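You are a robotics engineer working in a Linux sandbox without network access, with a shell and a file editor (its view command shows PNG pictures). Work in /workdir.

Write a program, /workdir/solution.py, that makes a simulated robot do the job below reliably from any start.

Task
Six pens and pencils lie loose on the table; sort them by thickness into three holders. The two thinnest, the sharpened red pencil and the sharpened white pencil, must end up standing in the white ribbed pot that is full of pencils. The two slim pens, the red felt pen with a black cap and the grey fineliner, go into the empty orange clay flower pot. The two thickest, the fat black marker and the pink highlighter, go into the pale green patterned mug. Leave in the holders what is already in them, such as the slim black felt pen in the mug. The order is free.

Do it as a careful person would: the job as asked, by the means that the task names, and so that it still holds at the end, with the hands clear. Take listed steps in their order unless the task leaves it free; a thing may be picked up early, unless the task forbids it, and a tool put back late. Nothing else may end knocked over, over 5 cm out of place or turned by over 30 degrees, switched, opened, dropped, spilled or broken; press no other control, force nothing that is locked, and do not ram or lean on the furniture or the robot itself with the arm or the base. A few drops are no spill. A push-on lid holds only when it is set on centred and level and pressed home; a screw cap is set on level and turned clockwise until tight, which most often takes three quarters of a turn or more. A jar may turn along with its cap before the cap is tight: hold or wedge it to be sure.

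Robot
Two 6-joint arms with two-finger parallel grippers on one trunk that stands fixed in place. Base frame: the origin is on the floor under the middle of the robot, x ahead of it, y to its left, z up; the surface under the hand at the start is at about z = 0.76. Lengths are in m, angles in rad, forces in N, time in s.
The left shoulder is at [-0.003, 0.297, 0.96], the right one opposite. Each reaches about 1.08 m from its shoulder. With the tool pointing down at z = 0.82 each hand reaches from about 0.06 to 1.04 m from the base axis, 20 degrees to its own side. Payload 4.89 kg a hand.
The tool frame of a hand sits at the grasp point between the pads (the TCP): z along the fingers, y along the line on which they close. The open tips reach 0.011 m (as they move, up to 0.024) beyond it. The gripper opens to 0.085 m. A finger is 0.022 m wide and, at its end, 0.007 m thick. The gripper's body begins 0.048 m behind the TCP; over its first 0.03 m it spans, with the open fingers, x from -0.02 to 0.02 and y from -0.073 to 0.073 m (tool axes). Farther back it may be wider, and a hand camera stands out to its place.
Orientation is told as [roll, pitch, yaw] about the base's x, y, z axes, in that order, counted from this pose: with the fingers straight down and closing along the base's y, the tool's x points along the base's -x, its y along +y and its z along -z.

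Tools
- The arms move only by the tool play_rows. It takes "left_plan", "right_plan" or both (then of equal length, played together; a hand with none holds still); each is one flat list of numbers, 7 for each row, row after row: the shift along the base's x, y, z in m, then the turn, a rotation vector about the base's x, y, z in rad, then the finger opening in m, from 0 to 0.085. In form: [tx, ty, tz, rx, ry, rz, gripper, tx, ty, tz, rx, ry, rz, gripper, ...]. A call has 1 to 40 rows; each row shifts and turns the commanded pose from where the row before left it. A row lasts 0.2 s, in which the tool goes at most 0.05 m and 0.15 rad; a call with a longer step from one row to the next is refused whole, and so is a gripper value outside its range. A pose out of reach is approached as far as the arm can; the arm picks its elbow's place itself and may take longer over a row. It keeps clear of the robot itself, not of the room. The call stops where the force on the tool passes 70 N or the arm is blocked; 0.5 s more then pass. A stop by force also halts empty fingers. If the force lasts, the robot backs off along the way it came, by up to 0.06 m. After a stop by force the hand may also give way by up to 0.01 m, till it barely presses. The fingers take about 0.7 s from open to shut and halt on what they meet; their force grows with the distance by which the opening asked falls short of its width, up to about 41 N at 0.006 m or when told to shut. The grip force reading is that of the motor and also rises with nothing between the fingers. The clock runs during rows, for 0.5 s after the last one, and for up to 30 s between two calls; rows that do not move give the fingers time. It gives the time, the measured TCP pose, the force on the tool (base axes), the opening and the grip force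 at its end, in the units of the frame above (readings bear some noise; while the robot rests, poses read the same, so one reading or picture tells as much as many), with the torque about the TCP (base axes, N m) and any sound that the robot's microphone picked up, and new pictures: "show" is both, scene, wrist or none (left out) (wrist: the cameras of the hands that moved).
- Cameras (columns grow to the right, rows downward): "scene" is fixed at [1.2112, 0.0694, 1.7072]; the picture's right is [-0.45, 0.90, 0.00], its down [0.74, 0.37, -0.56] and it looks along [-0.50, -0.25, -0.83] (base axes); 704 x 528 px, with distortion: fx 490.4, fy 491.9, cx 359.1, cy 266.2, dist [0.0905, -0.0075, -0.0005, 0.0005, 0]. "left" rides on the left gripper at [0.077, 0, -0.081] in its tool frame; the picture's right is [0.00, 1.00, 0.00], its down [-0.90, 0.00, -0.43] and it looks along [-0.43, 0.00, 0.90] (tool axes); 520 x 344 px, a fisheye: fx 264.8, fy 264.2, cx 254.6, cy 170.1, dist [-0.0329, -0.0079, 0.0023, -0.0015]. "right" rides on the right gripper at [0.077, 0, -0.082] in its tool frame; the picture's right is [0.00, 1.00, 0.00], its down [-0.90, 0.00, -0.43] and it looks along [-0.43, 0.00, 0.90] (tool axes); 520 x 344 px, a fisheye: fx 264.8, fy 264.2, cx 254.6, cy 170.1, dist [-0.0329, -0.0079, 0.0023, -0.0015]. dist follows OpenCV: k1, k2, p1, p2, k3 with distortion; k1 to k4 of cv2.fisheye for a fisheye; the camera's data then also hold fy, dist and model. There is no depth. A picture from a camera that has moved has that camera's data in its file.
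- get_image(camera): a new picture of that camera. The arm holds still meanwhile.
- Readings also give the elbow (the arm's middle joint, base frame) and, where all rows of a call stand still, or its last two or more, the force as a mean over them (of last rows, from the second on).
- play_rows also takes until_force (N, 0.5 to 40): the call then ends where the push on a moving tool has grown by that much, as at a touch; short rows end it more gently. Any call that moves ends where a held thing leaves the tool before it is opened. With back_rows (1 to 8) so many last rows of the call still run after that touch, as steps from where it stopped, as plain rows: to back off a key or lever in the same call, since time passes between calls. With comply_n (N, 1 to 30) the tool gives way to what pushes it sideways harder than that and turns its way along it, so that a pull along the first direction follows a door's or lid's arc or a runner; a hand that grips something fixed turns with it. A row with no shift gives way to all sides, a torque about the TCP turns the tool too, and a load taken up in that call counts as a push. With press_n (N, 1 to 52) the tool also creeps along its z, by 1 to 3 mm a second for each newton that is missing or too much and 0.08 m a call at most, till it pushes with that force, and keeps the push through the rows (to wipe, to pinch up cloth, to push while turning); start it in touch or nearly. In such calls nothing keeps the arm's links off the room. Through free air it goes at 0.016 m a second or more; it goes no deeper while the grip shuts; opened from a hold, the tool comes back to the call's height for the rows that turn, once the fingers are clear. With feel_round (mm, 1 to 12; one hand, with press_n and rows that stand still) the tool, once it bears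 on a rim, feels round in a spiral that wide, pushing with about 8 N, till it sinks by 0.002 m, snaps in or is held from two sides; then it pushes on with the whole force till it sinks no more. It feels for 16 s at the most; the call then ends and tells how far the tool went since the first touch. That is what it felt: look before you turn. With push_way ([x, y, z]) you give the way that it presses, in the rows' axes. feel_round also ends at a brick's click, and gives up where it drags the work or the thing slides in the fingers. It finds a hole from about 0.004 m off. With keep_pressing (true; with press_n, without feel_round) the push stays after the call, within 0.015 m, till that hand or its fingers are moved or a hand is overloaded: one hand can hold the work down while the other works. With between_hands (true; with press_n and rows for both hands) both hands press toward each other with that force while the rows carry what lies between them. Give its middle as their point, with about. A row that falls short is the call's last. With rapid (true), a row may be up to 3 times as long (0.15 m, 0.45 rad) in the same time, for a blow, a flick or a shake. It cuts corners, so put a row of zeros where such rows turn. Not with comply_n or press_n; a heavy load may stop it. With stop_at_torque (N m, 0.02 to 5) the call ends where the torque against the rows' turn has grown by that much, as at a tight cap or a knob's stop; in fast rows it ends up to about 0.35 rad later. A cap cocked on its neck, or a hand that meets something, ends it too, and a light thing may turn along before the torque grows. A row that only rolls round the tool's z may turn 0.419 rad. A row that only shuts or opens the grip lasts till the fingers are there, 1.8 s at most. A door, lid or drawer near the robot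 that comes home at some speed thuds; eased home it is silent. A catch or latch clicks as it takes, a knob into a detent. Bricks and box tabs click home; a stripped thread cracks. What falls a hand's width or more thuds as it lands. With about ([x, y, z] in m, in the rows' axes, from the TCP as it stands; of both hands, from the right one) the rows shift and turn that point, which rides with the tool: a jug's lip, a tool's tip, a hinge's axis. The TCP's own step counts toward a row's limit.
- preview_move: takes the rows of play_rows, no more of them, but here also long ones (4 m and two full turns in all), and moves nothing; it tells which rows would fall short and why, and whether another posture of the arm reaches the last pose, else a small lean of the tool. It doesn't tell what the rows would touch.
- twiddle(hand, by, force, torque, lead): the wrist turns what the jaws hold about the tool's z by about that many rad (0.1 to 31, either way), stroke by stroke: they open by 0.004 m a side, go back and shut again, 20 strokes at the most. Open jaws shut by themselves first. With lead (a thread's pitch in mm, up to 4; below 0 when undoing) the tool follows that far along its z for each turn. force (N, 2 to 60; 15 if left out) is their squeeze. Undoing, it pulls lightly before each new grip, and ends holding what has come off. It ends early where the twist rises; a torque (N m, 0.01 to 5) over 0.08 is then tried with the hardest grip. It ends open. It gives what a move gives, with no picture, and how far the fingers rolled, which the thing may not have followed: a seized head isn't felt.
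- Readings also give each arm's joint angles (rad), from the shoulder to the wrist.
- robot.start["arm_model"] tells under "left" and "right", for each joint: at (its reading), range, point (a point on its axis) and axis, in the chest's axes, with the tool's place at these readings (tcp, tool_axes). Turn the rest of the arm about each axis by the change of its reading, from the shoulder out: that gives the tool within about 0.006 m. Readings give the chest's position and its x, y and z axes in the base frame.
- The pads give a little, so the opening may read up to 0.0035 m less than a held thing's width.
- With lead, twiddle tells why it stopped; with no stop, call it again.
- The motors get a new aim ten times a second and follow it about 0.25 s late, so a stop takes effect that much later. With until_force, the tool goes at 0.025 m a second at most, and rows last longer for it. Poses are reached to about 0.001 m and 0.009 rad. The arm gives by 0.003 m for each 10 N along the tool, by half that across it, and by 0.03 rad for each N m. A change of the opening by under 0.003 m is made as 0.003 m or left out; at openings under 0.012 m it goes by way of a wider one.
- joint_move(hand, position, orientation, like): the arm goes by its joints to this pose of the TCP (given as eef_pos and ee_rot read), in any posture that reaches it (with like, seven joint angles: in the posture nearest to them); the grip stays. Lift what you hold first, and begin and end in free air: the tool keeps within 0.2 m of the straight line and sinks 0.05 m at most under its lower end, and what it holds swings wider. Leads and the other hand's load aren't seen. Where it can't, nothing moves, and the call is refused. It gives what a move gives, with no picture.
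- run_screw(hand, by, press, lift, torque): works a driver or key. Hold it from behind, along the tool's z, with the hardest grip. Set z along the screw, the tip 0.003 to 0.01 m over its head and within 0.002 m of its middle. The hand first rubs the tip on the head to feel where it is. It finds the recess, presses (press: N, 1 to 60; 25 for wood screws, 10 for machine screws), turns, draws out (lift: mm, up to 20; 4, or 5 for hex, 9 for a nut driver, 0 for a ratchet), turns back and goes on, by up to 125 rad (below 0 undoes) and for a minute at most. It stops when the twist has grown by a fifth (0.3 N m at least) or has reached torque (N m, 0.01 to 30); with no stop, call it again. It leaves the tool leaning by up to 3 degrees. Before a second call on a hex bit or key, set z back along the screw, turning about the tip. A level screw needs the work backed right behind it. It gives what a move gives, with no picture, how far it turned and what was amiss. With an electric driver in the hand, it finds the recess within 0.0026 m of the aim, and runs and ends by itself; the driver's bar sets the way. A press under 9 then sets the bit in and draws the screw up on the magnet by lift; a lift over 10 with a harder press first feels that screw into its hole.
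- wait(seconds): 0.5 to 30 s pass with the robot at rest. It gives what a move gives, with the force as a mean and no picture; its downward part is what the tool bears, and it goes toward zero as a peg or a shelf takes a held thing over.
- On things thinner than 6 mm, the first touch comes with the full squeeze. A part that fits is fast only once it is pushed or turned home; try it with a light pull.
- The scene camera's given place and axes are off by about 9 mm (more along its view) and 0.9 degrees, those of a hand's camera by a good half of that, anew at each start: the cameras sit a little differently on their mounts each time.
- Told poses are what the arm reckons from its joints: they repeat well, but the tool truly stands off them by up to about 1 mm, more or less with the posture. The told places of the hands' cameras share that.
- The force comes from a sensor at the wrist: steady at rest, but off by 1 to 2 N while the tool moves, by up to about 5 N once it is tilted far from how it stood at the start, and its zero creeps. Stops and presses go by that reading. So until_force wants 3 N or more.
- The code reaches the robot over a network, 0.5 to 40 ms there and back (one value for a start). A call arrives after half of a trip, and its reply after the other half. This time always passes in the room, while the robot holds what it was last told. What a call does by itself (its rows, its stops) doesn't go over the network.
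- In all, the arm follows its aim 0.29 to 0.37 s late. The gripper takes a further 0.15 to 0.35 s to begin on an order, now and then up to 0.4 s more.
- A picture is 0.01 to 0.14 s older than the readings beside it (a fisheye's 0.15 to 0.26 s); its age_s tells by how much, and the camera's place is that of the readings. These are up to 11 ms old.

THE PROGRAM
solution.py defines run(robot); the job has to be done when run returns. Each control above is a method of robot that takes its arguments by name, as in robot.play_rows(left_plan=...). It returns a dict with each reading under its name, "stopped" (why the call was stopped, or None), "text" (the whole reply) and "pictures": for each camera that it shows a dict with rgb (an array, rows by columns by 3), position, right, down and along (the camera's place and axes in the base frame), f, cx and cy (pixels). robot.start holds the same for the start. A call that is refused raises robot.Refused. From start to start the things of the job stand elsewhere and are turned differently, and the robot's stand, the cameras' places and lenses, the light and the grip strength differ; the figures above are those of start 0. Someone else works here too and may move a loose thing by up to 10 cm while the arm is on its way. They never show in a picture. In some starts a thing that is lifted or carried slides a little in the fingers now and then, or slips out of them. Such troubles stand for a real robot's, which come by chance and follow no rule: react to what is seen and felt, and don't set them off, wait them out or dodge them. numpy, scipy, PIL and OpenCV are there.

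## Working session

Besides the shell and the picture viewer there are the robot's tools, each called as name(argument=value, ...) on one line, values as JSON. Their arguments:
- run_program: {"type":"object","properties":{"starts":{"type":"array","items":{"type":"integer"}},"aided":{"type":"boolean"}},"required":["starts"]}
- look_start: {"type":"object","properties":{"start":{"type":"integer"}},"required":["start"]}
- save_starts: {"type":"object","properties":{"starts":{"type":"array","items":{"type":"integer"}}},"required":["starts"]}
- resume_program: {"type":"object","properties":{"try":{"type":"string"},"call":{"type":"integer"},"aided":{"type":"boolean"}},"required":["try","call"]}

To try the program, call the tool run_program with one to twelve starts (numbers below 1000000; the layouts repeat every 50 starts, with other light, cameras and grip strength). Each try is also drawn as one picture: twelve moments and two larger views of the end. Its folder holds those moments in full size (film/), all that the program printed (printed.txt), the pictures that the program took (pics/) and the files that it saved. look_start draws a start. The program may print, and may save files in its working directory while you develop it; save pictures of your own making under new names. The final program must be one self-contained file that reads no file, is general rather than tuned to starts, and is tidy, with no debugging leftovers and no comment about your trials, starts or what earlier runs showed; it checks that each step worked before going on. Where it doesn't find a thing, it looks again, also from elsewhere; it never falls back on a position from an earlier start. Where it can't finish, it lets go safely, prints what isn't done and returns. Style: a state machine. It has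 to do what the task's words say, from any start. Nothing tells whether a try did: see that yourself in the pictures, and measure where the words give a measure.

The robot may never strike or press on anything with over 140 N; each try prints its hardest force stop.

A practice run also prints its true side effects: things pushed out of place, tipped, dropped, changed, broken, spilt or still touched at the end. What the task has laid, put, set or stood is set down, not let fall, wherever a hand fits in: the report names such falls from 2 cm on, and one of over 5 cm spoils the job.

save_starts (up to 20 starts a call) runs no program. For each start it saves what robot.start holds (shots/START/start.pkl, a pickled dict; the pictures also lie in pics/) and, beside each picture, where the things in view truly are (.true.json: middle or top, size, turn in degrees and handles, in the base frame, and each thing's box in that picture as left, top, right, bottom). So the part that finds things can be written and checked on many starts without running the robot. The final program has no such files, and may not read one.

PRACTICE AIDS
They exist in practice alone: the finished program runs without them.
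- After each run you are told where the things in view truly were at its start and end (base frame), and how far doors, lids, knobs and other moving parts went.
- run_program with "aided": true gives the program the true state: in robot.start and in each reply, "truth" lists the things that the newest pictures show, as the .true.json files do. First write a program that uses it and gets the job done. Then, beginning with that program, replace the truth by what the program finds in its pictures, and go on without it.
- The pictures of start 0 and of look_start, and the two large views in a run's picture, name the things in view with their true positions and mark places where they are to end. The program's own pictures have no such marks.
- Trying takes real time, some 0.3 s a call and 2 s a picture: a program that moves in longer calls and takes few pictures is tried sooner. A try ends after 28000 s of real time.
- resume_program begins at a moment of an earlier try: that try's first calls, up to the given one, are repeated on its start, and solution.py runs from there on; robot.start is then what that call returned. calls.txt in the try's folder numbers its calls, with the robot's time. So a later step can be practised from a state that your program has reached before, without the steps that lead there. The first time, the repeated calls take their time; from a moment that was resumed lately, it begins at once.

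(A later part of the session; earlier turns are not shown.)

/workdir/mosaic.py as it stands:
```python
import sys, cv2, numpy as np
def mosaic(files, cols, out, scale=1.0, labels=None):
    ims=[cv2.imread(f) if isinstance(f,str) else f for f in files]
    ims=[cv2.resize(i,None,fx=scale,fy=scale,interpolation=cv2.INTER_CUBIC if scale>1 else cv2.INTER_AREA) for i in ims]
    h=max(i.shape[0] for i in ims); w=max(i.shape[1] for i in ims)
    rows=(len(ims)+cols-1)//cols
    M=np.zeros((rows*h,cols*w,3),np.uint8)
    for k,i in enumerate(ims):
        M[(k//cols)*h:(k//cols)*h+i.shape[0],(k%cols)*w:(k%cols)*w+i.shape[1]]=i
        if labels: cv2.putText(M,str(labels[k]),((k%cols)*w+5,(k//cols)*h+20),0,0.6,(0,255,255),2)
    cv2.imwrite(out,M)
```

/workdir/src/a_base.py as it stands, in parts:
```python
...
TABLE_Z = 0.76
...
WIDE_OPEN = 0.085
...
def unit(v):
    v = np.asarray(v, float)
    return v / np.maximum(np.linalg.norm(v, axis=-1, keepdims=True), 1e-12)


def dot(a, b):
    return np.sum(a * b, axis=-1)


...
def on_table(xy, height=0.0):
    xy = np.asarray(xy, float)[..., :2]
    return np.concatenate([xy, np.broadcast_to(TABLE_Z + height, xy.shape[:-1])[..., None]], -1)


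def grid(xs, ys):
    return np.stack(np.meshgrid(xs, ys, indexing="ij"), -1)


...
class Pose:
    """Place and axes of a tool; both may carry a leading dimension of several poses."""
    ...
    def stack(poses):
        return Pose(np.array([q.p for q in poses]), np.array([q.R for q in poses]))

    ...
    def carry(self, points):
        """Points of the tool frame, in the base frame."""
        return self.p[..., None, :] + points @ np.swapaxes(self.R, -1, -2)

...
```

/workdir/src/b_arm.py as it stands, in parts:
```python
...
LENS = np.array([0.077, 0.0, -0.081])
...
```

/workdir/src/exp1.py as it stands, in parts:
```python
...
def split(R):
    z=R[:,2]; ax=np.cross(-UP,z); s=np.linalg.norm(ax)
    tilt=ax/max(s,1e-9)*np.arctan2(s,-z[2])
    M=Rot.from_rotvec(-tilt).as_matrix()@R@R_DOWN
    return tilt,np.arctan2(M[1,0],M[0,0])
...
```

run_program(starts=[2,3,7,19,26,29,33,37], aided=true)

```text
start 2: the program ran to its end; ended at 72 s after 48 calls; force stops 0; side effects: none; picture: runs/007_start2/film.png
truly, at the start (base frame, m): pencil with a red lead middle [0.654, 0.365, 0.764], turned 75.0 degrees; pencil pot top [0.849, 0.288, 0.767], turned -90.0 degrees; round wooden stand middle [0.885, 0.047, 0.787], turned -90.0 degrees; pencil with a white lead middle [0.418, 0.296, 0.763], turned 83.0 degrees; marker middle [0.414, -0.2, 0.767], turned -90.0 degrees; mug with a seedling pattern middle [0.94, -0.188, 0.809], turned -150.0 degrees; highlighter middle [0.394, -0.33, 0.768], turned -90.0 degrees; felt pen middle [0.405, 0.05, 0.765], turned -90.0 degrees; new clay pot middle [0.674, -0.349, 0.81], turned -81.0 degrees; fineliner middle [0.335, -0.07, 0.764], turned -90.0 degrees; pencil with a black lead middle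 [0.812, 0.268, 0.834], turned 9.0 degrees; pencil with a sky blue lead middle [0.82, 0.324, 0.843], turned 131.0 degrees; pencil with a dark grey lead middle [0.814, 0.277, 0.825], turned 13.0 degrees; pencil with a violet lead middle [0.827, 0.328, 0.842], turned 112.0 degrees; hb graphite pencil middle [0.825, 0.25, 0.839], turned -130.0 degrees; nine-b graphite pencil middle [0.817, 0.287, 0.825], turned -166.0 degrees
truly, at the end (base frame, m): pencil with a red lead middle [0.654, 0.365, 0.764], turned 75.0 degrees; pencil pot top [0.849, 0.288, 0.767], turned -90.0 degrees; round wooden stand middle [0.885, 0.047, 0.787], turned -90.0 degrees; pencil with a white lead middle [0.418, 0.296, 0.763], turned 83.0 degrees; marker middle [0.414, -0.2, 0.767], turned -90.0 degrees; mug with a seedling pattern middle [0.94, -0.188, 0.809], turned -150.0 degrees; highlighter middle [0.394, -0.33, 0.768], turned -90.0 degrees; felt pen middle [0.405, 0.05, 0.765], turned -90.0 degrees; new clay pot middle [0.674, -0.349, 0.81], turned -81.0 degrees; fineliner middle [0.335, -0.07, 0.764], turned -90.0 degrees; felt pen cap middle [0.357, 0.05, 0.765], turned -90.0 degrees; scribbled paper sheet middle [0.569, -0.034, 0.76], its own corners [[0.489, 0.066, 0.76], [0.501, -0.143, 0.76], [0.649, -0.135, 0.76], [0.637, 0.075, 0.76]], 100% lying open; fineliner cap middle [0.287, -0.07, 0.764], turned -90.0 degrees; marker cap middle [0.363, -0.2, 0.768], turned -90.0 degrees; claw hammer middle [0.351, 0.775, 0.773], turned -90.0 degrees; lowest front viola flower middle [0.818, 0.031, 0.958], turned -90.0 degrees
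truly, parts that move: ink pad lid turns from 0 (shut) to 180 (open) degrees: 180 at the start, 180 to 180 on the way, 180 at the end; back left nail slides from 0 (shut) to 20 (open) mm: 0 at the start, 0 to 0 on the way, 0 at the end; front left nail slides from 0 (shut) to 20 (open) mm: 0 at the start, 0 to 0 on the way, 0 at the end

start 3: the program ran to its end; ended at 70 s after 48 calls; force stops 0; side effects: none; picture: runs/007_start3/film.png
truly, at the start (base frame, m): pencil with a red lead middle [0.663, 0.159, 0.764], turned 38.0 degrees; pencil pot top [0.849, 0.288, 0.767], turned -90.0 degrees; round wooden stand middle [0.885, 0.047, 0.787], turned -90.0 degrees; pencil with a white lead middle [0.403, 0.121, 0.763], turned -42.0 degrees; marker middle [0.414, -0.2, 0.767], turned -90.0 degrees; mug with a seedling pattern middle [0.99, -0.149, 0.809], turned -178.0 degrees; highlighter middle [0.394, -0.33, 0.768], turned -90.0 degrees; felt pen middle [0.405, 0.05, 0.765], turned -90.0 degrees; new clay pot middle [0.662, -0.321, 0.81], turned 55.0 degrees; fineliner middle [0.335, -0.07, 0.764], turned -90.0 degrees; front left viola flower middle [0.829, 0.051, 0.978], turned -90.0 degrees; lowest front viola flower middle [0.818, 0.031, 0.958], turned -90.0 degrees; mount board card middle [0.515, -0.31, 0.761], turned -87.0 degrees; high middle viola flower middle [0.862, 0.03, 1.011], turned -90.0 degrees; right-hand viola flower middle [0.849, -0.008, 0.99], turned -90.0 degrees; ink pad lid middle [0.505, -0.433, 0.762], turned to 180.0 degrees (shut 0.0, open 180.0)
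truly, at the end (base frame, m): pencil with a red lead middle [0.663, 0.159, 0.764], turned 38.0 degrees; round wooden stand middle [0.885, 0.047, 0.787], turned -90.0 degrees; pencil with a white lead middle [0.403, 0.121, 0.763], turned -42.0 degrees; marker middle [0.414, -0.2, 0.767], turned -90.0 degrees; mug with a seedling pattern middle [0.99, -0.149, 0.809], turned -178.0 degrees; highlighter middle [0.394, -0.33, 0.768], turned -90.0 degrees; felt pen middle [0.405, 0.05, 0.765], turned -90.0 degrees; new clay pot middle [0.662, -0.321, 0.81], turned 55.0 degrees; fineliner middle [0.335, -0.07, 0.764], turned -90.0 degrees; felt pen cap middle [0.357, 0.05, 0.765], turned -90.0 degrees; scribbled paper sheet middle [0.569, -0.034, 0.76], its own corners [[0.489, 0.066, 0.76], [0.501, -0.143, 0.76], [0.649, -0.135, 0.76], [0.637, 0.075, 0.76]], 100% lying open; fineliner cap middle [0.287, -0.07, 0.764], turned -90.0 degrees; marker cap middle [0.363, -0.2, 0.768], turned -90.0 degrees; claw hammer middle [0.351, 0.775, 0.773], turned -90.0 degrees; lowest front viola flower middle [0.818, 0.031, 0.958], turned -90.0 degrees; front left viola flower middle [0.829, 0.051, 0.978], turned -90.0 degrees
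truly, parts that move: ink pad lid turns from 0 (shut) to 180 (open) degrees: 180 at the start, 180 to 180 on the way, 180 at the end; front left nail slides from 0 (shut) to 20 (open) mm: 0 at the start, 0 to 0 on the way, 0 at the end; back left nail slides from 0 (shut) to 20 (open) mm: 0 at the start, 0 to 0 on the way, 0 at the end

start 7: the program ran to its end; ended at 68 s after 48 calls; force stops 0; side effects: none; picture: runs/007_start7/film.png
truly, at the start (base frame, m): pencil with a red lead middle [0.413, 0.256, 0.764], turned -82.0 degrees; round wooden stand middle [0.885, 0.047, 0.787], turned -90.0 degrees; pencil with a white lead middle [0.608, 0.339, 0.763], turned -178.0 degrees; marker middle [0.414, -0.2, 0.767], turned -90.0 degrees; mug with a seedling pattern middle [0.739, -0.157, 0.809], turned -104.0 degrees; highlighter middle [0.394, -0.33, 0.768], turned -90.0 degrees; felt pen middle [0.405, 0.05, 0.765], turned -90.0 degrees; new clay pot middle [0.686, -0.429, 0.81], turned 83.0 degrees; fineliner middle [0.335, -0.07, 0.764], turned -90.0 degrees; felt pen cap middle [0.763, -0.11, 0.861], turned 131.0 degrees; mount board card middle [0.515, -0.31, 0.761], turned -87.0 degrees; marker cap middle [0.363, -0.2, 0.768], turned -90.0 degrees; felt pen middle [0.747, -0.117, 0.817], turned 131.0 degrees; right-hand viola flower middle [0.849, -0.008, 0.99], turned -90.0 degrees; front left viola flower middle [0.829, 0.051, 0.978], turned -90.0 degrees; scribbled paper sheet middle [0.569, -0.034, 0.76], its own corners [[0.489, 0.066, 0.76], [0.501, -0.143, 0.76], [0.649, -0.135, 0.76], [0.637, 0.075, 0.76]], 100% lying open
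truly, at the end (base frame, m): pencil with a red lead middle [0.413, 0.256, 0.764], turned -82.0 degrees; round wooden stand middle [0.885, 0.047, 0.787], turned -90.0 degrees; pencil with a white lead middle [0.608, 0.339, 0.763], turned -178.0 degrees; marker middle [0.414, -0.2, 0.767], turned -90.0 degrees; mug with a seedling pattern middle [0.739, -0.157, 0.809], turned -104.0 degrees; highlighter middle [0.394, -0.33, 0.768], turned -90.0 degrees; felt pen middle [0.405, 0.05, 0.765], turned -90.0 degrees; new clay pot middle [0.686, -0.429, 0.81], turned 83.0 degrees; fineliner middle [0.335, -0.07, 0.764], turned -90.0 degrees; felt pen cap middle [0.357, 0.05, 0.765], turned -90.0 degrees; scribbled paper sheet middle [0.569, -0.034, 0.76], its own corners [[0.489, 0.066, 0.76], [0.501, -0.143, 0.76], [0.649, -0.135, 0.76], [0.637, 0.075, 0.76]], 100% lying open; fineliner cap middle [0.287, -0.07, 0.764], turned -90.0 degrees; marker cap middle [0.363, -0.2, 0.768], turned -90.0 degrees; claw hammer middle [0.351, 0.775, 0.773], turned -90.0 degrees; felt pen middle [0.747, -0.117, 0.817], turned 131.0 degrees; felt pen cap middle [0.763, -0.11, 0.861], turned 131.0 degrees
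truly, parts that move: ink pad lid turns from 0 (shut) to 180 (open) degrees: 180 at the start, 180 to 180 on the way, 180 at the end

start 19: the program ran to its end; ended at 70 s after 48 calls; force stops 0; side effects: none; picture: runs/007_start19/film.png
truly, at the start (base frame, m): pencil with a red lead middle [0.675, 0.432, 0.764], turned 12.0 degrees; pencil pot top [0.849, 0.238, 0.767], turned -90.0 degrees; round wooden stand middle [0.885, -0.003, 0.787], turned -90.0 degrees; pencil with a white lead middle [0.38, 0.236, 0.763], turned -53.0 degrees; marker middle [0.414, -0.25, 0.767], turned -90.0 degrees; mug with a seedling pattern middle [0.815, -0.229, 0.809], turned -159.0 degrees; highlighter middle [0.394, -0.38, 0.768], turned -90.0 degrees; felt pen middle [0.405, 0.0, 0.765], turned -90.0 degrees; new clay pot middle [0.754, -0.446, 0.81], turned 52.0 degrees; fineliner middle [0.335, -0.12, 0.764], turned -90.0 degrees; mount board card middle [0.515, -0.36, 0.761], turned -87.0 degrees; front left viola flower middle [0.829, 0.001, 0.978], turned -90.0 degrees; lowest front viola flower middle [0.818, -0.019, 0.958], turned -90.0 degrees; ink pad lid middle [0.505, -0.483, 0.762], turned to 180.0 degrees (shut 0.0, open 180.0); high middle viola flower middle [0.862, -0.02, 1.011], turned -90.0 degrees; felt pen cap middle [0.867, -0.222, 0.861], turned 76.0 degrees
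truly, at the end (base frame, m): pencil with a red lead middle [0.675, 0.432, 0.764], turned 12.0 degrees; pencil pot top [0.849, 0.238, 0.767], turned -90.0 degrees; round wooden stand middle [0.885, -0.003, 0.787], turned -90.0 degrees; pencil with a white lead middle [0.38, 0.236, 0.763], turned -53.0 degrees; marker middle [0.414, -0.25, 0.767], turned -90.0 degrees; mug with a seedling pattern middle [0.815, -0.229, 0.809], turned -159.0 degrees; highlighter middle [0.394, -0.38, 0.768], turned -90.0 degrees; felt pen middle [0.405, 0.0, 0.765], turned -90.0 degrees; new clay pot middle [0.754, -0.446, 0.81], turned 52.0 degrees; fineliner middle [0.335, -0.12, 0.764], turned -90.0 degrees; felt pen cap middle [0.357, 0.0, 0.765], turned -90.0 degrees; scribbled paper sheet middle [0.569, -0.084, 0.76], its own corners [[0.489, 0.016, 0.76], [0.501, -0.193, 0.76], [0.649, -0.185, 0.76], [0.637, 0.025, 0.76]], 100% lying open; fineliner cap middle [0.287, -0.12, 0.764], turned -90.0 degrees; marker cap middle [0.363, -0.25, 0.768], turned -90.0 degrees; claw hammer middle [0.351, 0.725, 0.773], turned -90.0 degrees; lowest front viola flower middle [0.818, -0.019, 0.958], turned -90.0 degrees
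truly, parts that move: ink pad lid turns from 0 (shut) to 180 (open) degrees: 180 at the start, 180 to 180 on the way, 180 at the end; front left nail slides from 0 (shut) to 20 (open) mm: 0 at the start, 0 to 0 on the way, 0 at the end

start 26: the program ran to its end; ended at 78 s after 46 calls; force stops 0; side effects: none; picture: runs/007_start26/film.png
truly, at the start (base frame, m): pencil with a red lead middle [0.498, 0.416, 0.764], turned 108.0 degrees; pencil pot top [0.849, 0.288, 0.767], turned -90.0 degrees; round wooden stand middle [0.885, 0.047, 0.787], turned -90.0 degrees; pencil with a white lead middle [0.58, 0.271, 0.763], turned 22.0 degrees; marker middle [0.414, -0.2, 0.767], turned -90.0 degrees; mug with a seedling pattern middle [1.049, -0.183, 0.809], turned -100.0 degrees; highlighter middle [0.394, -0.33, 0.768], turned -90.0 degrees; felt pen middle [0.405, 0.05, 0.765], turned -90.0 degrees; new clay pot middle [0.757, -0.156, 0.81], turned 58.0 degrees; fineliner middle [0.335, -0.07, 0.764], turned -90.0 degrees; pencil with a black lead middle [0.812, 0.268, 0.834], turned 9.0 degrees; pencil with a sky blue lead middle [0.82, 0.324, 0.843], turned 131.0 degrees; pencil with a dark grey lead middle [0.814, 0.277, 0.825], turned 13.0 degrees; pencil with a violet lead middle [0.827, 0.328, 0.842], turned 112.0 degrees; hb graphite pencil middle [0.825, 0.25, 0.839], turned -130.0 degrees; front left viola flower middle [0.829, 0.051, 0.978], turned -90.0 degrees
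truly, at the end (base frame, m): pencil with a red lead middle [0.498, 0.416, 0.764], turned 108.0 degrees; round wooden stand middle [0.885, 0.047, 0.787], turned -90.0 degrees; pencil with a white lead middle [0.58, 0.271, 0.763], turned 22.0 degrees; marker middle [0.414, -0.2, 0.767], turned -90.0 degrees; mug with a seedling pattern middle [1.049, -0.183, 0.809], turned -100.0 degrees; highlighter middle [0.394, -0.33, 0.768], turned -90.0 degrees; felt pen middle [0.405, 0.05, 0.765], turned -90.0 degrees; new clay pot middle [0.757, -0.156, 0.81], turned 58.0 degrees; fineliner middle [0.335, -0.07, 0.764], turned -90.0 degrees; felt pen cap middle [0.357, 0.05, 0.765], turned -90.0 degrees; scribbled paper sheet middle [0.569, -0.034, 0.76], its own corners [[0.489, 0.066, 0.76], [0.501, -0.143, 0.76], [0.649, -0.135, 0.76], [0.637, 0.075, 0.76]], 100% lying open; fineliner cap middle [0.287, -0.07, 0.764], turned -90.0 degrees; marker cap middle [0.363, -0.2, 0.768], turned -90.0 degrees; claw hammer middle [0.351, 0.775, 0.773], turned -90.0 degrees; lowest front viola flower middle [0.818, 0.031, 0.958], turned -90.0 degrees; front left viola flower middle [0.829, 0.051, 0.978], turned -90.0 degrees
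truly, parts that move: ink pad lid turns from 0 (shut) to 180 (open) degrees: 180 at the start, 180 to 180 on the way, 180 at the end; front left nail slides from 0 (shut) to 20 (open) mm: 0 at the start, 0 to 0 on the way, 0 at the end; back left nail slides from 0 (shut) to 20 (open) mm: 0 at the start, 0 to 0 on the way, 0 at the end
no view mug 2

start 29: the program ran to its end; ended at 75 s after 48 calls; force stops 0; side effects: none; picture: runs/007_start29/film.png
truly, at the start (base frame, m): pencil with a red lead middle [0.769, 0.458, 0.764], turned -129.0 degrees; pencil pot top [0.899, 0.288, 0.767], turned -90.0 degrees; round wooden stand middle [0.935, 0.047, 0.787], turned -90.0 degrees; pencil with a white lead middle [0.427, 0.435, 0.763], turned 97.0 degrees; marker middle [0.464, -0.2, 0.767], turned -90.0 degrees; mug with a seedling pattern middle [0.967, -0.154, 0.809], turned 153.0 degrees; highlighter middle [0.444, -0.33, 0.768], turned -90.0 degrees; felt pen middle [0.455, 0.05, 0.765], turned -90.0 degrees; new clay pot middle [0.802, -0.18, 0.81], turned 19.0 degrees; fineliner middle [0.385, -0.07, 0.764], turned -90.0 degrees; mount board card middle [0.565, -0.31, 0.761], turned -87.0 degrees; right-hand viola flower middle [0.899, -0.008, 0.99], turned -90.0 degrees; felt pen cap middle [0.407, 0.05, 0.765], turned -90.0 degrees; marker cap middle [0.413, -0.2, 0.768], turned -90.0 degrees; lowest front viola flower middle [0.868, 0.031, 0.958], turned -90.0 degrees; scribbled paper sheet middle [0.619, -0.034, 0.76], its own corners [[0.539, 0.066, 0.76], [0.551, -0.143, 0.76], [0.699, -0.135, 0.76], [0.687, 0.075, 0.76]], 100% lying open
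truly, at the end (base frame, m): pencil with a red lead middle [0.769, 0.458, 0.764], turned -129.0 degrees; pencil pot top [0.899, 0.288, 0.767], turned -90.0 degrees; round wooden stand middle [0.935, 0.047, 0.787], turned -90.0 degrees; pencil with a white lead middle [0.427, 0.435, 0.763], turned 97.0 degrees; marker middle [0.464, -0.2, 0.767], turned -90.0 degrees; mug with a seedling pattern middle [0.967, -0.154, 0.809], turned 153.0 degrees; highlighter middle [0.444, -0.33, 0.768], turned -90.0 degrees; felt pen middle [0.455, 0.05, 0.765], turned -90.0 degrees; new clay pot middle [0.802, -0.18, 0.81], turned 19.0 degrees; fineliner middle [0.385, -0.07, 0.764], turned -90.0 degrees; felt pen cap middle [0.407, 0.05, 0.765], turned -90.0 degrees; scribbled paper sheet middle [0.619, -0.034, 0.76], its own corners [[0.539, 0.066, 0.76], [0.551, -0.143, 0.76], [0.699, -0.135, 0.76], [0.687, 0.075, 0.76]], 100% lying open; fineliner cap middle [0.337, -0.07, 0.764], turned -90.0 degrees; marker cap middle [0.413, -0.2, 0.768], turned -90.0 degrees; claw hammer middle [0.401, 0.775, 0.773], turned -90.0 degrees; lowest front viola flower middle [0.868, 0.031, 0.958], turned -90.0 degrees
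truly, parts that move: ink pad lid turns from 0 (shut) to 180 (open) degrees: 180 at the start, 180 to 180 on the way, 180 at the end; front left nail slides from 0 (shut) to 20 (open) mm: 0 at the start, 0 to 0 on the way, 0 at the end; back left nail slides from 0 (shut) to 20 (open) mm: 0 at the start, 0 to 0 on the way, 0 at the end

start 33: the program ran to its end; ended at 70 s after 48 calls; force stops 0; side effects: none; picture: runs/007_start33/film.png
truly, at the start (base frame, m): pencil with a red lead middle [0.572, 0.339, 0.764], turned -148.0 degrees; pencil pot top [0.849, 0.288, 0.767], turned -90.0 degrees; round wooden stand middle [0.885, 0.047, 0.787], turned -90.0 degrees; pencil with a white lead middle [0.449, 0.147, 0.763], turned -28.0 degrees; marker middle [0.414, -0.2, 0.767], turned -90.0 degrees; mug with a seedling pattern middle [0.764, -0.144, 0.809], turned 4.0 degrees; highlighter middle [0.394, -0.33, 0.768], turned -90.0 degrees; felt pen middle [0.405, 0.05, 0.765], turned -90.0 degrees; new clay pot middle [0.674, -0.386, 0.81], turned 71.0 degrees; fineliner middle [0.335, -0.07, 0.764], turned -90.0 degrees; front left viola flower middle [0.829, 0.051, 0.978], turned -90.0 degrees; felt pen cap middle [0.712, -0.136, 0.861], turned -121.0 degrees; lowest front viola flower middle [0.818, 0.031, 0.958], turned -90.0 degrees; mount board card middle [0.515, -0.31, 0.761], turned -87.0 degrees; high middle viola flower middle [0.862, 0.03, 1.011], turned -90.0 degrees; marker cap middle [0.363, -0.2, 0.768], turned -90.0 degrees
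truly, at the end (base frame, m): pencil with a red lead middle [0.572, 0.339, 0.764], turned -148.0 degrees; round wooden stand middle [0.885, 0.047, 0.787], turned -90.0 degrees; pencil with a white lead middle [0.449, 0.147, 0.763], turned -28.0 degrees; marker middle [0.414, -0.2, 0.767], turned -90.0 degrees; mug with a seedling pattern middle [0.764, -0.144, 0.809], turned 4.0 degrees; highlighter middle [0.394, -0.33, 0.768], turned -90.0 degrees; felt pen middle [0.405, 0.05, 0.765], turned -90.0 degrees; new clay pot middle [0.674, -0.386, 0.81], turned 71.0 degrees; fineliner middle [0.335, -0.07, 0.764], turned -90.0 degrees; felt pen cap middle [0.357, 0.05, 0.765], turned -90.0 degrees; scribbled paper sheet middle [0.569, -0.034, 0.76], its own corners [[0.489, 0.066, 0.76], [0.501, -0.143, 0.76], [0.649, -0.135, 0.76], [0.637, 0.075, 0.76]], 100% lying open; fineliner cap middle [0.287, -0.07, 0.764], turned -90.0 degrees; marker cap middle [0.363, -0.2, 0.768], turned -90.0 degrees; felt pen cap middle [0.712, -0.136, 0.861], turned -121.0 degrees; claw hammer middle [0.351, 0.775, 0.773], turned -90.0 degrees; felt pen middle [0.723, -0.148, 0.817], turned -121.0 degrees
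truly, parts that move: ink pad lid turns from 0 (shut) to 180 (open) degrees: 180 at the start, 180 to 180 on the way, 180 at the end

start 37: the program ran to its end; ended at 67 s after 48 calls; force stops 0; side effects: none; picture: runs/007_start37/film.png
truly, at the start (base frame, m): pencil with a red lead middle [0.658, 0.409, 0.764], turned 25.0 degrees; round wooden stand middle [0.885, -0.003, 0.787], turned -90.0 degrees; pencil with a white lead middle [0.469, 0.206, 0.763], turned 126.0 degrees; marker middle [0.414, -0.25, 0.767], turned -90.0 degrees; mug with a seedling pattern middle [1.02, -0.217, 0.809], turned -7.0 degrees; highlighter middle [0.394, -0.38, 0.768], turned -90.0 degrees; felt pen middle [0.405, 0.0, 0.765], turned -90.0 degrees; new clay pot middle [0.763, -0.399, 0.81], turned 69.0 degrees; fineliner middle [0.335, -0.12, 0.764], turned -90.0 degrees; front left viola flower middle [0.829, 0.001, 0.978], turned -90.0 degrees; lowest front viola flower middle [0.818, -0.019, 0.958], turned -90.0 degrees; pencil with a black lead middle [0.812, 0.218, 0.834], turned 9.0 degrees; right-hand viola flower middle [0.849, -0.058, 0.99], turned -90.0 degrees; pencil with a dark grey lead middle [0.814, 0.227, 0.825], turned 13.0 degrees; hb graphite pencil middle [0.825, 0.2, 0.839], turned -130.0 degrees; pencil with a sky blue lead middle [0.82, 0.274, 0.843], turned 131.0 degrees
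truly, at the end (base frame, m): pencil with a red lead middle [0.658, 0.409, 0.764], turned 25.0 degrees; pencil pot top [0.849, 0.238, 0.767], turned -90.0 degrees; round wooden stand middle [0.885, -0.003, 0.787], turned -90.0 degrees; pencil with a white lead middle [0.469, 0.206, 0.763], turned 126.0 degrees; marker middle [0.414, -0.25, 0.767], turned -90.0 degrees; mug with a seedling pattern middle [1.02, -0.217, 0.809], turned -7.0 degrees; highlighter middle [0.394, -0.38, 0.768], turned -90.0 degrees; felt pen middle [0.405, 0.0, 0.765], turned -90.0 degrees; new clay pot middle [0.763, -0.399, 0.81], turned 69.0 degrees; fineliner middle [0.335, -0.12, 0.764], turned -90.0 degrees; felt pen cap middle [0.357, 0.0, 0.765], turned -90.0 degrees; scribbled paper sheet middle [0.569, -0.084, 0.76], its own corners [[0.489, 0.016, 0.76], [0.501, -0.193, 0.76], [0.649, -0.185, 0.76], [0.637, 0.025, 0.76]], 100% lying open; fineliner cap middle [0.287, -0.12, 0.764], turned -90.0 degrees; marker cap middle [0.363, -0.25, 0.768], turned -90.0 degrees; claw hammer middle [0.351, 0.725, 0.773], turned -90.0 degrees; lowest front viola flower middle [0.818, -0.019, 0.958], turned -90.0 degrees
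truly, parts that move: ink pad lid turns from 0 (shut) to 180 (open) degrees: 180 at the start, 180 to 180 on the way, 180 at the end; front left nail slides from 0 (shut) to 20 (open) mm: 0 at the start, 0 to 0 on the way, 0 at the end; back left nail slides from 0 (shut) to 20 (open) mm: 0 at the start, 0 to 0 on the way, 0 at the end
```

```bash
cd /workdir; for d in $(ls -d runs/007*); do echo $d; cat $d/printed.txt; done; python3 -c "
from mosaic import *
import pickle
L=pickle.load(open('runs/006_start4/log.pkl','rb'))
L=[e for e in L if e['hand']=='right' and e['tag']!='start']+[e for e in L if e['hand']=='left' and e['tag'].startswith('pre')]
mosaic([e['pic']['rgb'][:,:,::-1] for e in L],4,'v/a.png',1.0,[e['tag'] for e in L])
"
```

```text
runs/007_start19
runs/007_start2
runs/007_start26
no view mug 2
runs/007_start29
runs/007_start3
runs/007_start33
runs/007_start37
runs/007_start7
```

View /workdir/v/a.png

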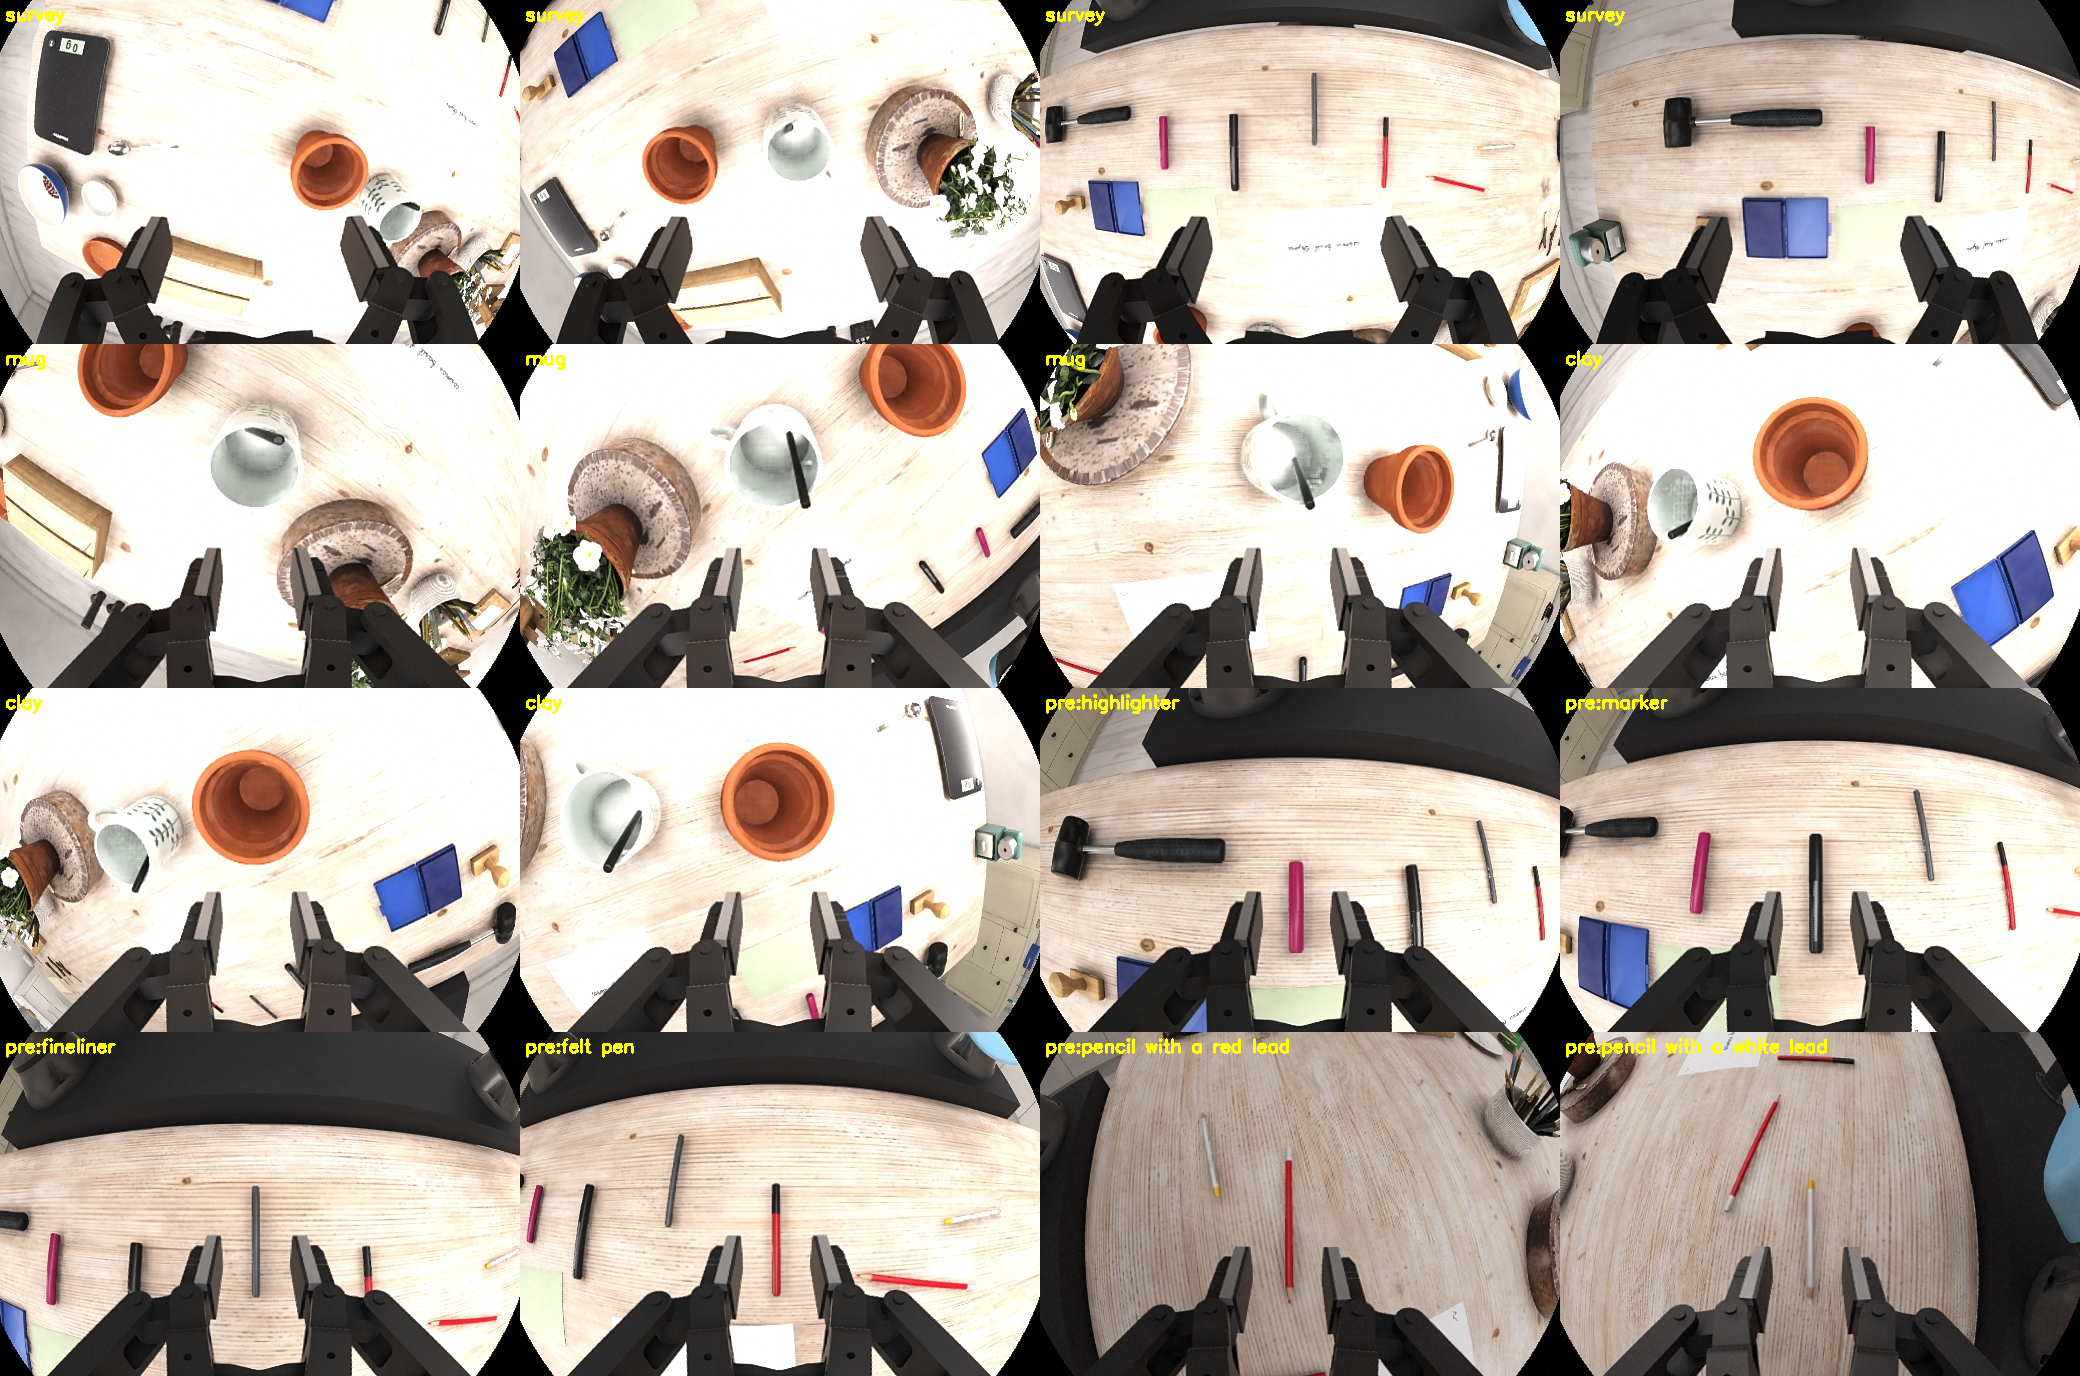

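```bash
cd /workdir; cat > src/c_view.py <<'E'
# ---------------------------------------------------------------------------------- pictures

class View:
    """One picture with the place of its camera, corrected by the mount's error if that is known."""

    def __init__(self, picture, opening=None, mount=None):
        self.rgb = np.asarray(picture["rgb"], np.float32)
        self.picture, self.opening = picture, opening
        self.fisheye = picture.get("model") == "fisheye"
        self.focal = np.array([picture["f"], picture.get("fy", picture["f"])])
        self.centre = np.array([picture["cx"], picture["cy"]])
        self.dist = np.r_[np.asarray(picture.get("dist", []), float), np.zeros(5)]
        self.remount(np.zeros(6) if mount is None else mount)
        self.usable = self.unobstructed()
        self.layers = {}

    def remount(self, mount):
        told = np.stack([self.picture[axis] for axis in ("right", "down", "along")], 1)
        self.origin = np.asarray(self.picture["position"]) + told @ mount[:3]
        self.axes = told @ Rotation.from_rotvec(mount[3:]).as_matrix()

    def fisheye_radius(self, angle):
        return angle * np.polyval([*self.dist[3::-1], 1.0], angle ** 2)

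    def pixels(self, local):
        """Pixels of points given in the camera's own axes; far outside for those out of its sight."""
        off = np.hypot(local[..., 0], local[..., 1])
        angle = np.arctan2(off, local[..., 2])
        if self.fisheye:
            flat = local[..., :2] * (self.fisheye_radius(angle) / np.maximum(off, 1e-9))[..., None]
        else:
            flat = local[..., :2] / np.maximum(local[..., 2:], 1e-6)
            square = np.minimum(dot(flat, flat), 4.0)
            flat = flat * np.polyval([self.dist[4], self.dist[1], self.dist[0], 1.0], square)[..., None]
        return np.where((angle < 1.35)[..., None], flat * self.focal + self.centre, -1e4)

    def project(self, points):
        return self.pixels((points - self.origin) @ self.axes)

    def rays(self, pixels):
        """Directions in the base frame that a hand camera sees at these pixels."""
        flat = (pixels - self.centre) / self.focal
        angles = np.linspace(0, 1.35, 300)
        angle = np.interp(np.linalg.norm(flat, axis=-1), self.fisheye_radius(angles), angles)[..., None]
        return np.concatenate([unit(flat) * np.sin(angle), np.cos(angle)], -1) @ self.axes.T

    def ground(self, pixels, height=0.0):
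        rays = self.rays(pixels)
        return self.origin + rays * ((TABLE_Z + height - self.origin[2]) / np.minimum(rays[..., 2:], -1e-3))

    def unobstructed(self):
        """1 for the pixels that show the room, 0 for the lens's dark corners and the hand's own fingers."""
        rows, cols = self.rgb.shape[:2]
        mask = np.ones((rows, cols), np.uint8)
        if self.fisheye:
            v, u = np.mgrid[:rows, :cols]
            mask[np.hypot(u - self.centre[0], v - self.centre[1]) > 1.0 * self.focal[0]] = 0
            half = self.opening / 2
            tip = 0.024 - 0.013 * (self.opening / WIDE_OPEN) ** 2
            sections = [(tip + 0.003, half - 0.001, half + 0.016), (tip - 0.04, half - 0.001, half + 0.022),
                        (tip - 0.052, half - 0.004, half + 0.042), (-0.075, 0.5 * half - 0.004, 0.085)]
            axes = np.array([[0.0, 1.0, 0.0], [-0.902, 0.0, -0.431], [-0.431, 0.0, 0.902]]).T
            for side, (near, far) in product((-1, 1), zip(sections, sections[1:])):
                corners = [(x, side * y, z) for z, *ys in (near, far) for y in ys for x in (-0.016, 0.016)]
                outline = cv2.convexHull(self.pixels((np.array(corners) - LENS) @ axes).astype(np.int32))
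                cv2.fillConvexPoly(mask, outline, 0)
            mask[int(0.9 * rows):] = 0
        return mask.astype(np.float32)

    def sample(self, image, points):
        """Values of a layer of this picture where the points are seen; 0 outside it."""
        pixels = self.project(points).astype(np.float32).reshape(-1, 2)
        padded = np.resize(pixels, (-(-len(pixels) // 1024), 1024, 2))
        values = cv2.remap(image, padded, None, cv2.INTER_LINEAR).reshape(-1, *image.shape[2:])
        return values[:len(pixels)].reshape(points.shape[:-1] + image.shape[2:])

    def sees(self, points):
        return self.sample(self.usable, points) > 0.99

    def footprint(self, points):
        """About how many metres of the table one pixel covers at these points."""
        ray = points - self.origin
        length = np.linalg.norm(ray, axis=-1)
        return length / self.focal[0] / np.sqrt(np.abs(ray[..., 2]) / length)


def match_table_marks(views, cell=0.0015, patch=10, search=11):
    """Finds marks on the table in pairs of views: rows of both views' numbers and both pixels."""
    origins = np.array([view.origin[:2] for view in views])
    low, high = origins.min(0) - 0.25, origins.max(0) + 0.35
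    points = on_table(grid(np.arange(low[0], high[0], cell), np.arange(low[1], high[1], cell)))
    maps = []
    for view in views:
        grey = view.sample(view.rgb.mean(2), points)
        sharp = view.sees(points) & (view.footprint(points) < 2.2 * cell)
        inner = cv2.erode(sharp.astype(np.uint8), np.ones((2 * (patch + search) + 3,) * 2, np.uint8),
                          borderValue=0)
        maps.append((cv2.GaussianBlur(grey, (0, 0), 1.0) - cv2.GaussianBlur(grey, (0, 0), 8.0), inner))
    found = []
    for a, b in product(range(len(views)), repeat=2):
        if a >= b:
            continue
        marks = cv2.goodFeaturesToTrack(np.clip(maps[a][0], -25, 25), 120, 0.01, 12,
                                        mask=maps[a][1] & maps[b][1], blockSize=9)
        for j, i in [] if marks is None else marks[:, 0].astype(int):
            wide = patch + search
            fit = cv2.matchTemplate(maps[b][0][i - wide:i + wide + 1, j - wide:j + wide + 1],
                                    maps[a][0][i - patch:i + patch + 1, j - patch:j + patch + 1],
                                    cv2.TM_CCOEFF_NORMED)
            r, c = np.unravel_index(fit.argmax(), fit.shape)
            if fit[r, c] > 0.7 and 0 < min(r, c) and max(r, c) < 2 * search:
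                shift = np.array([r + peak_offset(fit[r - 1:r + 2, c]), c + peak_offset(fit[r, c - 1:c + 2])])
                other = points[i, j] + np.r_[(shift - search) * cell, 0.0]
                found.append([a, b, *views[a].project(points[i, j]), *views[b].project(other)])
    return np.array(found).reshape(-1, 6)


def peak_offset(three):
    return 0.5 * (three[0] - three[2]) / min(three[0] - 2 * three[1] + three[2], -1e-9)


def calibrate(views):
    """The shift and turn of a hand camera on its mount that make its views of the table agree."""
    pairs = match_table_marks(views)
    spread = np.array([0.004] * 3 + [0.007] * 3)

    def misfit(scaled):
        spots = np.zeros((2, len(pairs), 2))
        for number, view in enumerate(views):
            view.remount(scaled * spread)
            for side in (0, 1):
                rows = pairs[:, side] == number
                spots[side, rows] = view.ground(pairs[rows, 2 + 2 * side:4 + 2 * side])[:, :2]
        return (spots[0] - spots[1]).ravel()

    scaled = np.zeros(6)
    for noise in (0.003, 0.0008):
        def residuals(x):
            error = misfit(x) / noise
            return np.r_[0.5 * np.sign(error) * np.sqrt(np.log1p(error ** 2)), x]
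        scaled = least_squares(residuals, scaled).x
    misfit(scaled)
    return scaled * spread


E
cat > dev.py <<'E'
import pickle, glob, numpy as np, cv2, time, sys, types
np.set_printoptions(precision=4,suppress=True,linewidth=170)
def load(*parts):
    m=types.ModuleType('sol'); sys.modules['sol']=m
    src=''.join(open(f).read() for f in sorted(glob.glob('/workdir/src/[a-h]_*.py')))
    open('/tmp/sol.py','w').write(src)
    exec(compile(src,'/tmp/sol.py','exec'),m.__dict__); return m
S=load()
LOGS=sorted(glob.glob('/workdir/runs/00[67]_start*/log.pkl'),key=lambda f:int(f.split('start')[1].split('/')[0]))
def getlog(f): return pickle.load(open(f,'rb'))
def num(f): return int(f.split('start')[1].split('/')[0])
from mosaic import mosaic
E
cat > t_cal.py <<'E'
from dev import *
out={}; ims=[]
for f in LOGS:
    L=getlog(f)
    for h in ['left','right']:
        V=[S.View(e['pic'],e['width']) for e in L if e['hand']==h and e['tag'] in('start','survey')]
        t=time.time(); n=len(S.match_table_marks(V)); m=S.calibrate(V); t=time.time()-t
        V2=[S.View(e['pic'],e['width']) for e in L if e['hand']==h]
        m2=S.calibrate(V2)
        out[num(f),h]=(m,m2)
        print(num(f),h,n,'%.1fs'%t,np.round(m*1000,1),np.round(m2*1000,1))
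        # finger crop after correction
        e=[e for e in L if e['hand']==h and e['tag']=='survey'][2]
        v=S.View(e['pic'],e['width'],m); P=S.Pose(*e['pose'])
        im=cv2.resize(e['pic']['rgb'][:,:,::-1],None,fx=3,fy=3,interpolation=cv2.INTER_CUBIC)
        for u in v.project(P.carry(np.array([[x,y,0.011] for x in(-.011,.011) for y in(-.0425,.0425)]))): cv2.circle(im,tuple(((u+.5)*3).astype(int)),3,(0,0,255),-1)
        ims.append(np.hstack([im[600:780,420:600],im[600:780,960:1140]]))
pickle.dump(out,open('mounts.pkl','wb'))
mosaic(ims,5,'v/a.png')
E
python3 t_cal.py
```

```text
2 left 741 1.4s [ 1.2 -3.4 -1.8  4.2 -1.6 -4.1] [ 0.9 -5.6 -2.1  3.2 -0.5 -4. ]
2 right 712 1.3s [ 1.3  3.7 -4.8 -3.8  2.3  6.7] [ 2.5  1.2 -4.7 -4.6  0.5  7.6]
3 left 913 1.3s [-1.9 -1.8 -0.8  7.7  5.9  6.3] [-3.2 -3.1 -1.4  7.9  7.4  5.2]
3 right 703 1.2s [-7.9 -4.4  3.8 -5.5 -1.7  1.7] [-6.3 -3.5  3.9 -5.8 -1.2  3. ]
4 left 846 1.3s [ 4.3 -2.4 -2.3  5.8  3.8 -2.4] [ 4.4 -3.7 -1.9  4.6  3.1 -3.1]
4 right 349 1.1s [-1.  -0.3 -6.1 -3.6  4.6  0.8] [-0.7 -0.8 -6.  -3.9  3.2  1.2]
7 left 741 1.2s [ 3.9  2.3 17.3  1.4 -4.1  4.6] [ 0.7  1.9 17.   2.9 -0.8  4.8]
7 right 628 1.2s [ 1.1  3.6  1.4 -6.   0.2  2.8] [ 2.8  2.4  1.9 -8.1 -1.4  2.8]
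11 left 945 1.2s [ 3.9  0.2  9.   4.1 -5.8 -5. ] [ 0.8 -4.   7.3  2.3 -3.4 -5.5]
11 right 708 1.2s [-2.6  4.8 -8.9  3.7 -1.   3.2] [-1.7  4.  -8.7  3.3 -2.6  4.6]
19 left 948 1.3s [ 4.7 -1.6 -6.6  6.4 10.3 -6.6] [ 2.9 -1.1 -6.   2.9 11.2 -6.9]
19 right 586 1.1s [ -5.7   1.7  -6.4   8.4   4.2 -16.6] [ -4.1   1.4  -5.4   6.7   0.9 -16. ]
26 left 948 1.1s [-1.7  1.5 -2.5 -1.4 -1.5  1.8] [-2.5  1.2 -2.6 -1.5 -1.   1.3]
26 right 685 1.2s [ 1.   0.2  7.1 -5.1  5.6  2.1] [ 2.5 -0.3  6.9 -6.   4.3  3.4]
29 left 950 1.1s [ 2.4  1.8 -5.4 12.6 -4.2 -9.6] [ 2.   0.7 -5.5 11.8 -4.  -9.3]
29 right 802 1.1s [-1.7 -2.5 -3.4  3.9  1.9 -5. ] [-1.1 -3.8 -3.3  3.2  2.3 -4.3]
33 left 957 1.0s [ 1.3  1.   0.  -5.8  0.  -2.9] [ 0.1  0.1 -0.2 -7.1  1.3 -3.5]
33 right 642 1.3s [ 3.2 -0.5 10.4 -9.7 16.8  3.4] [  3.7   0.2  11.7 -11.   15.3   2.6]
37 left 969 0.9s [-1.   2.8  1.   1.5  6.8 -6.4] [-0.9  2.   1.1 -0.7  6.2 -4.8]
37 right 778 1.0s [ 3.2  4.  -1.6  1.   5.   6.4] [ 3.5  2.5 -2.1  0.5  3.7  7.5]
```

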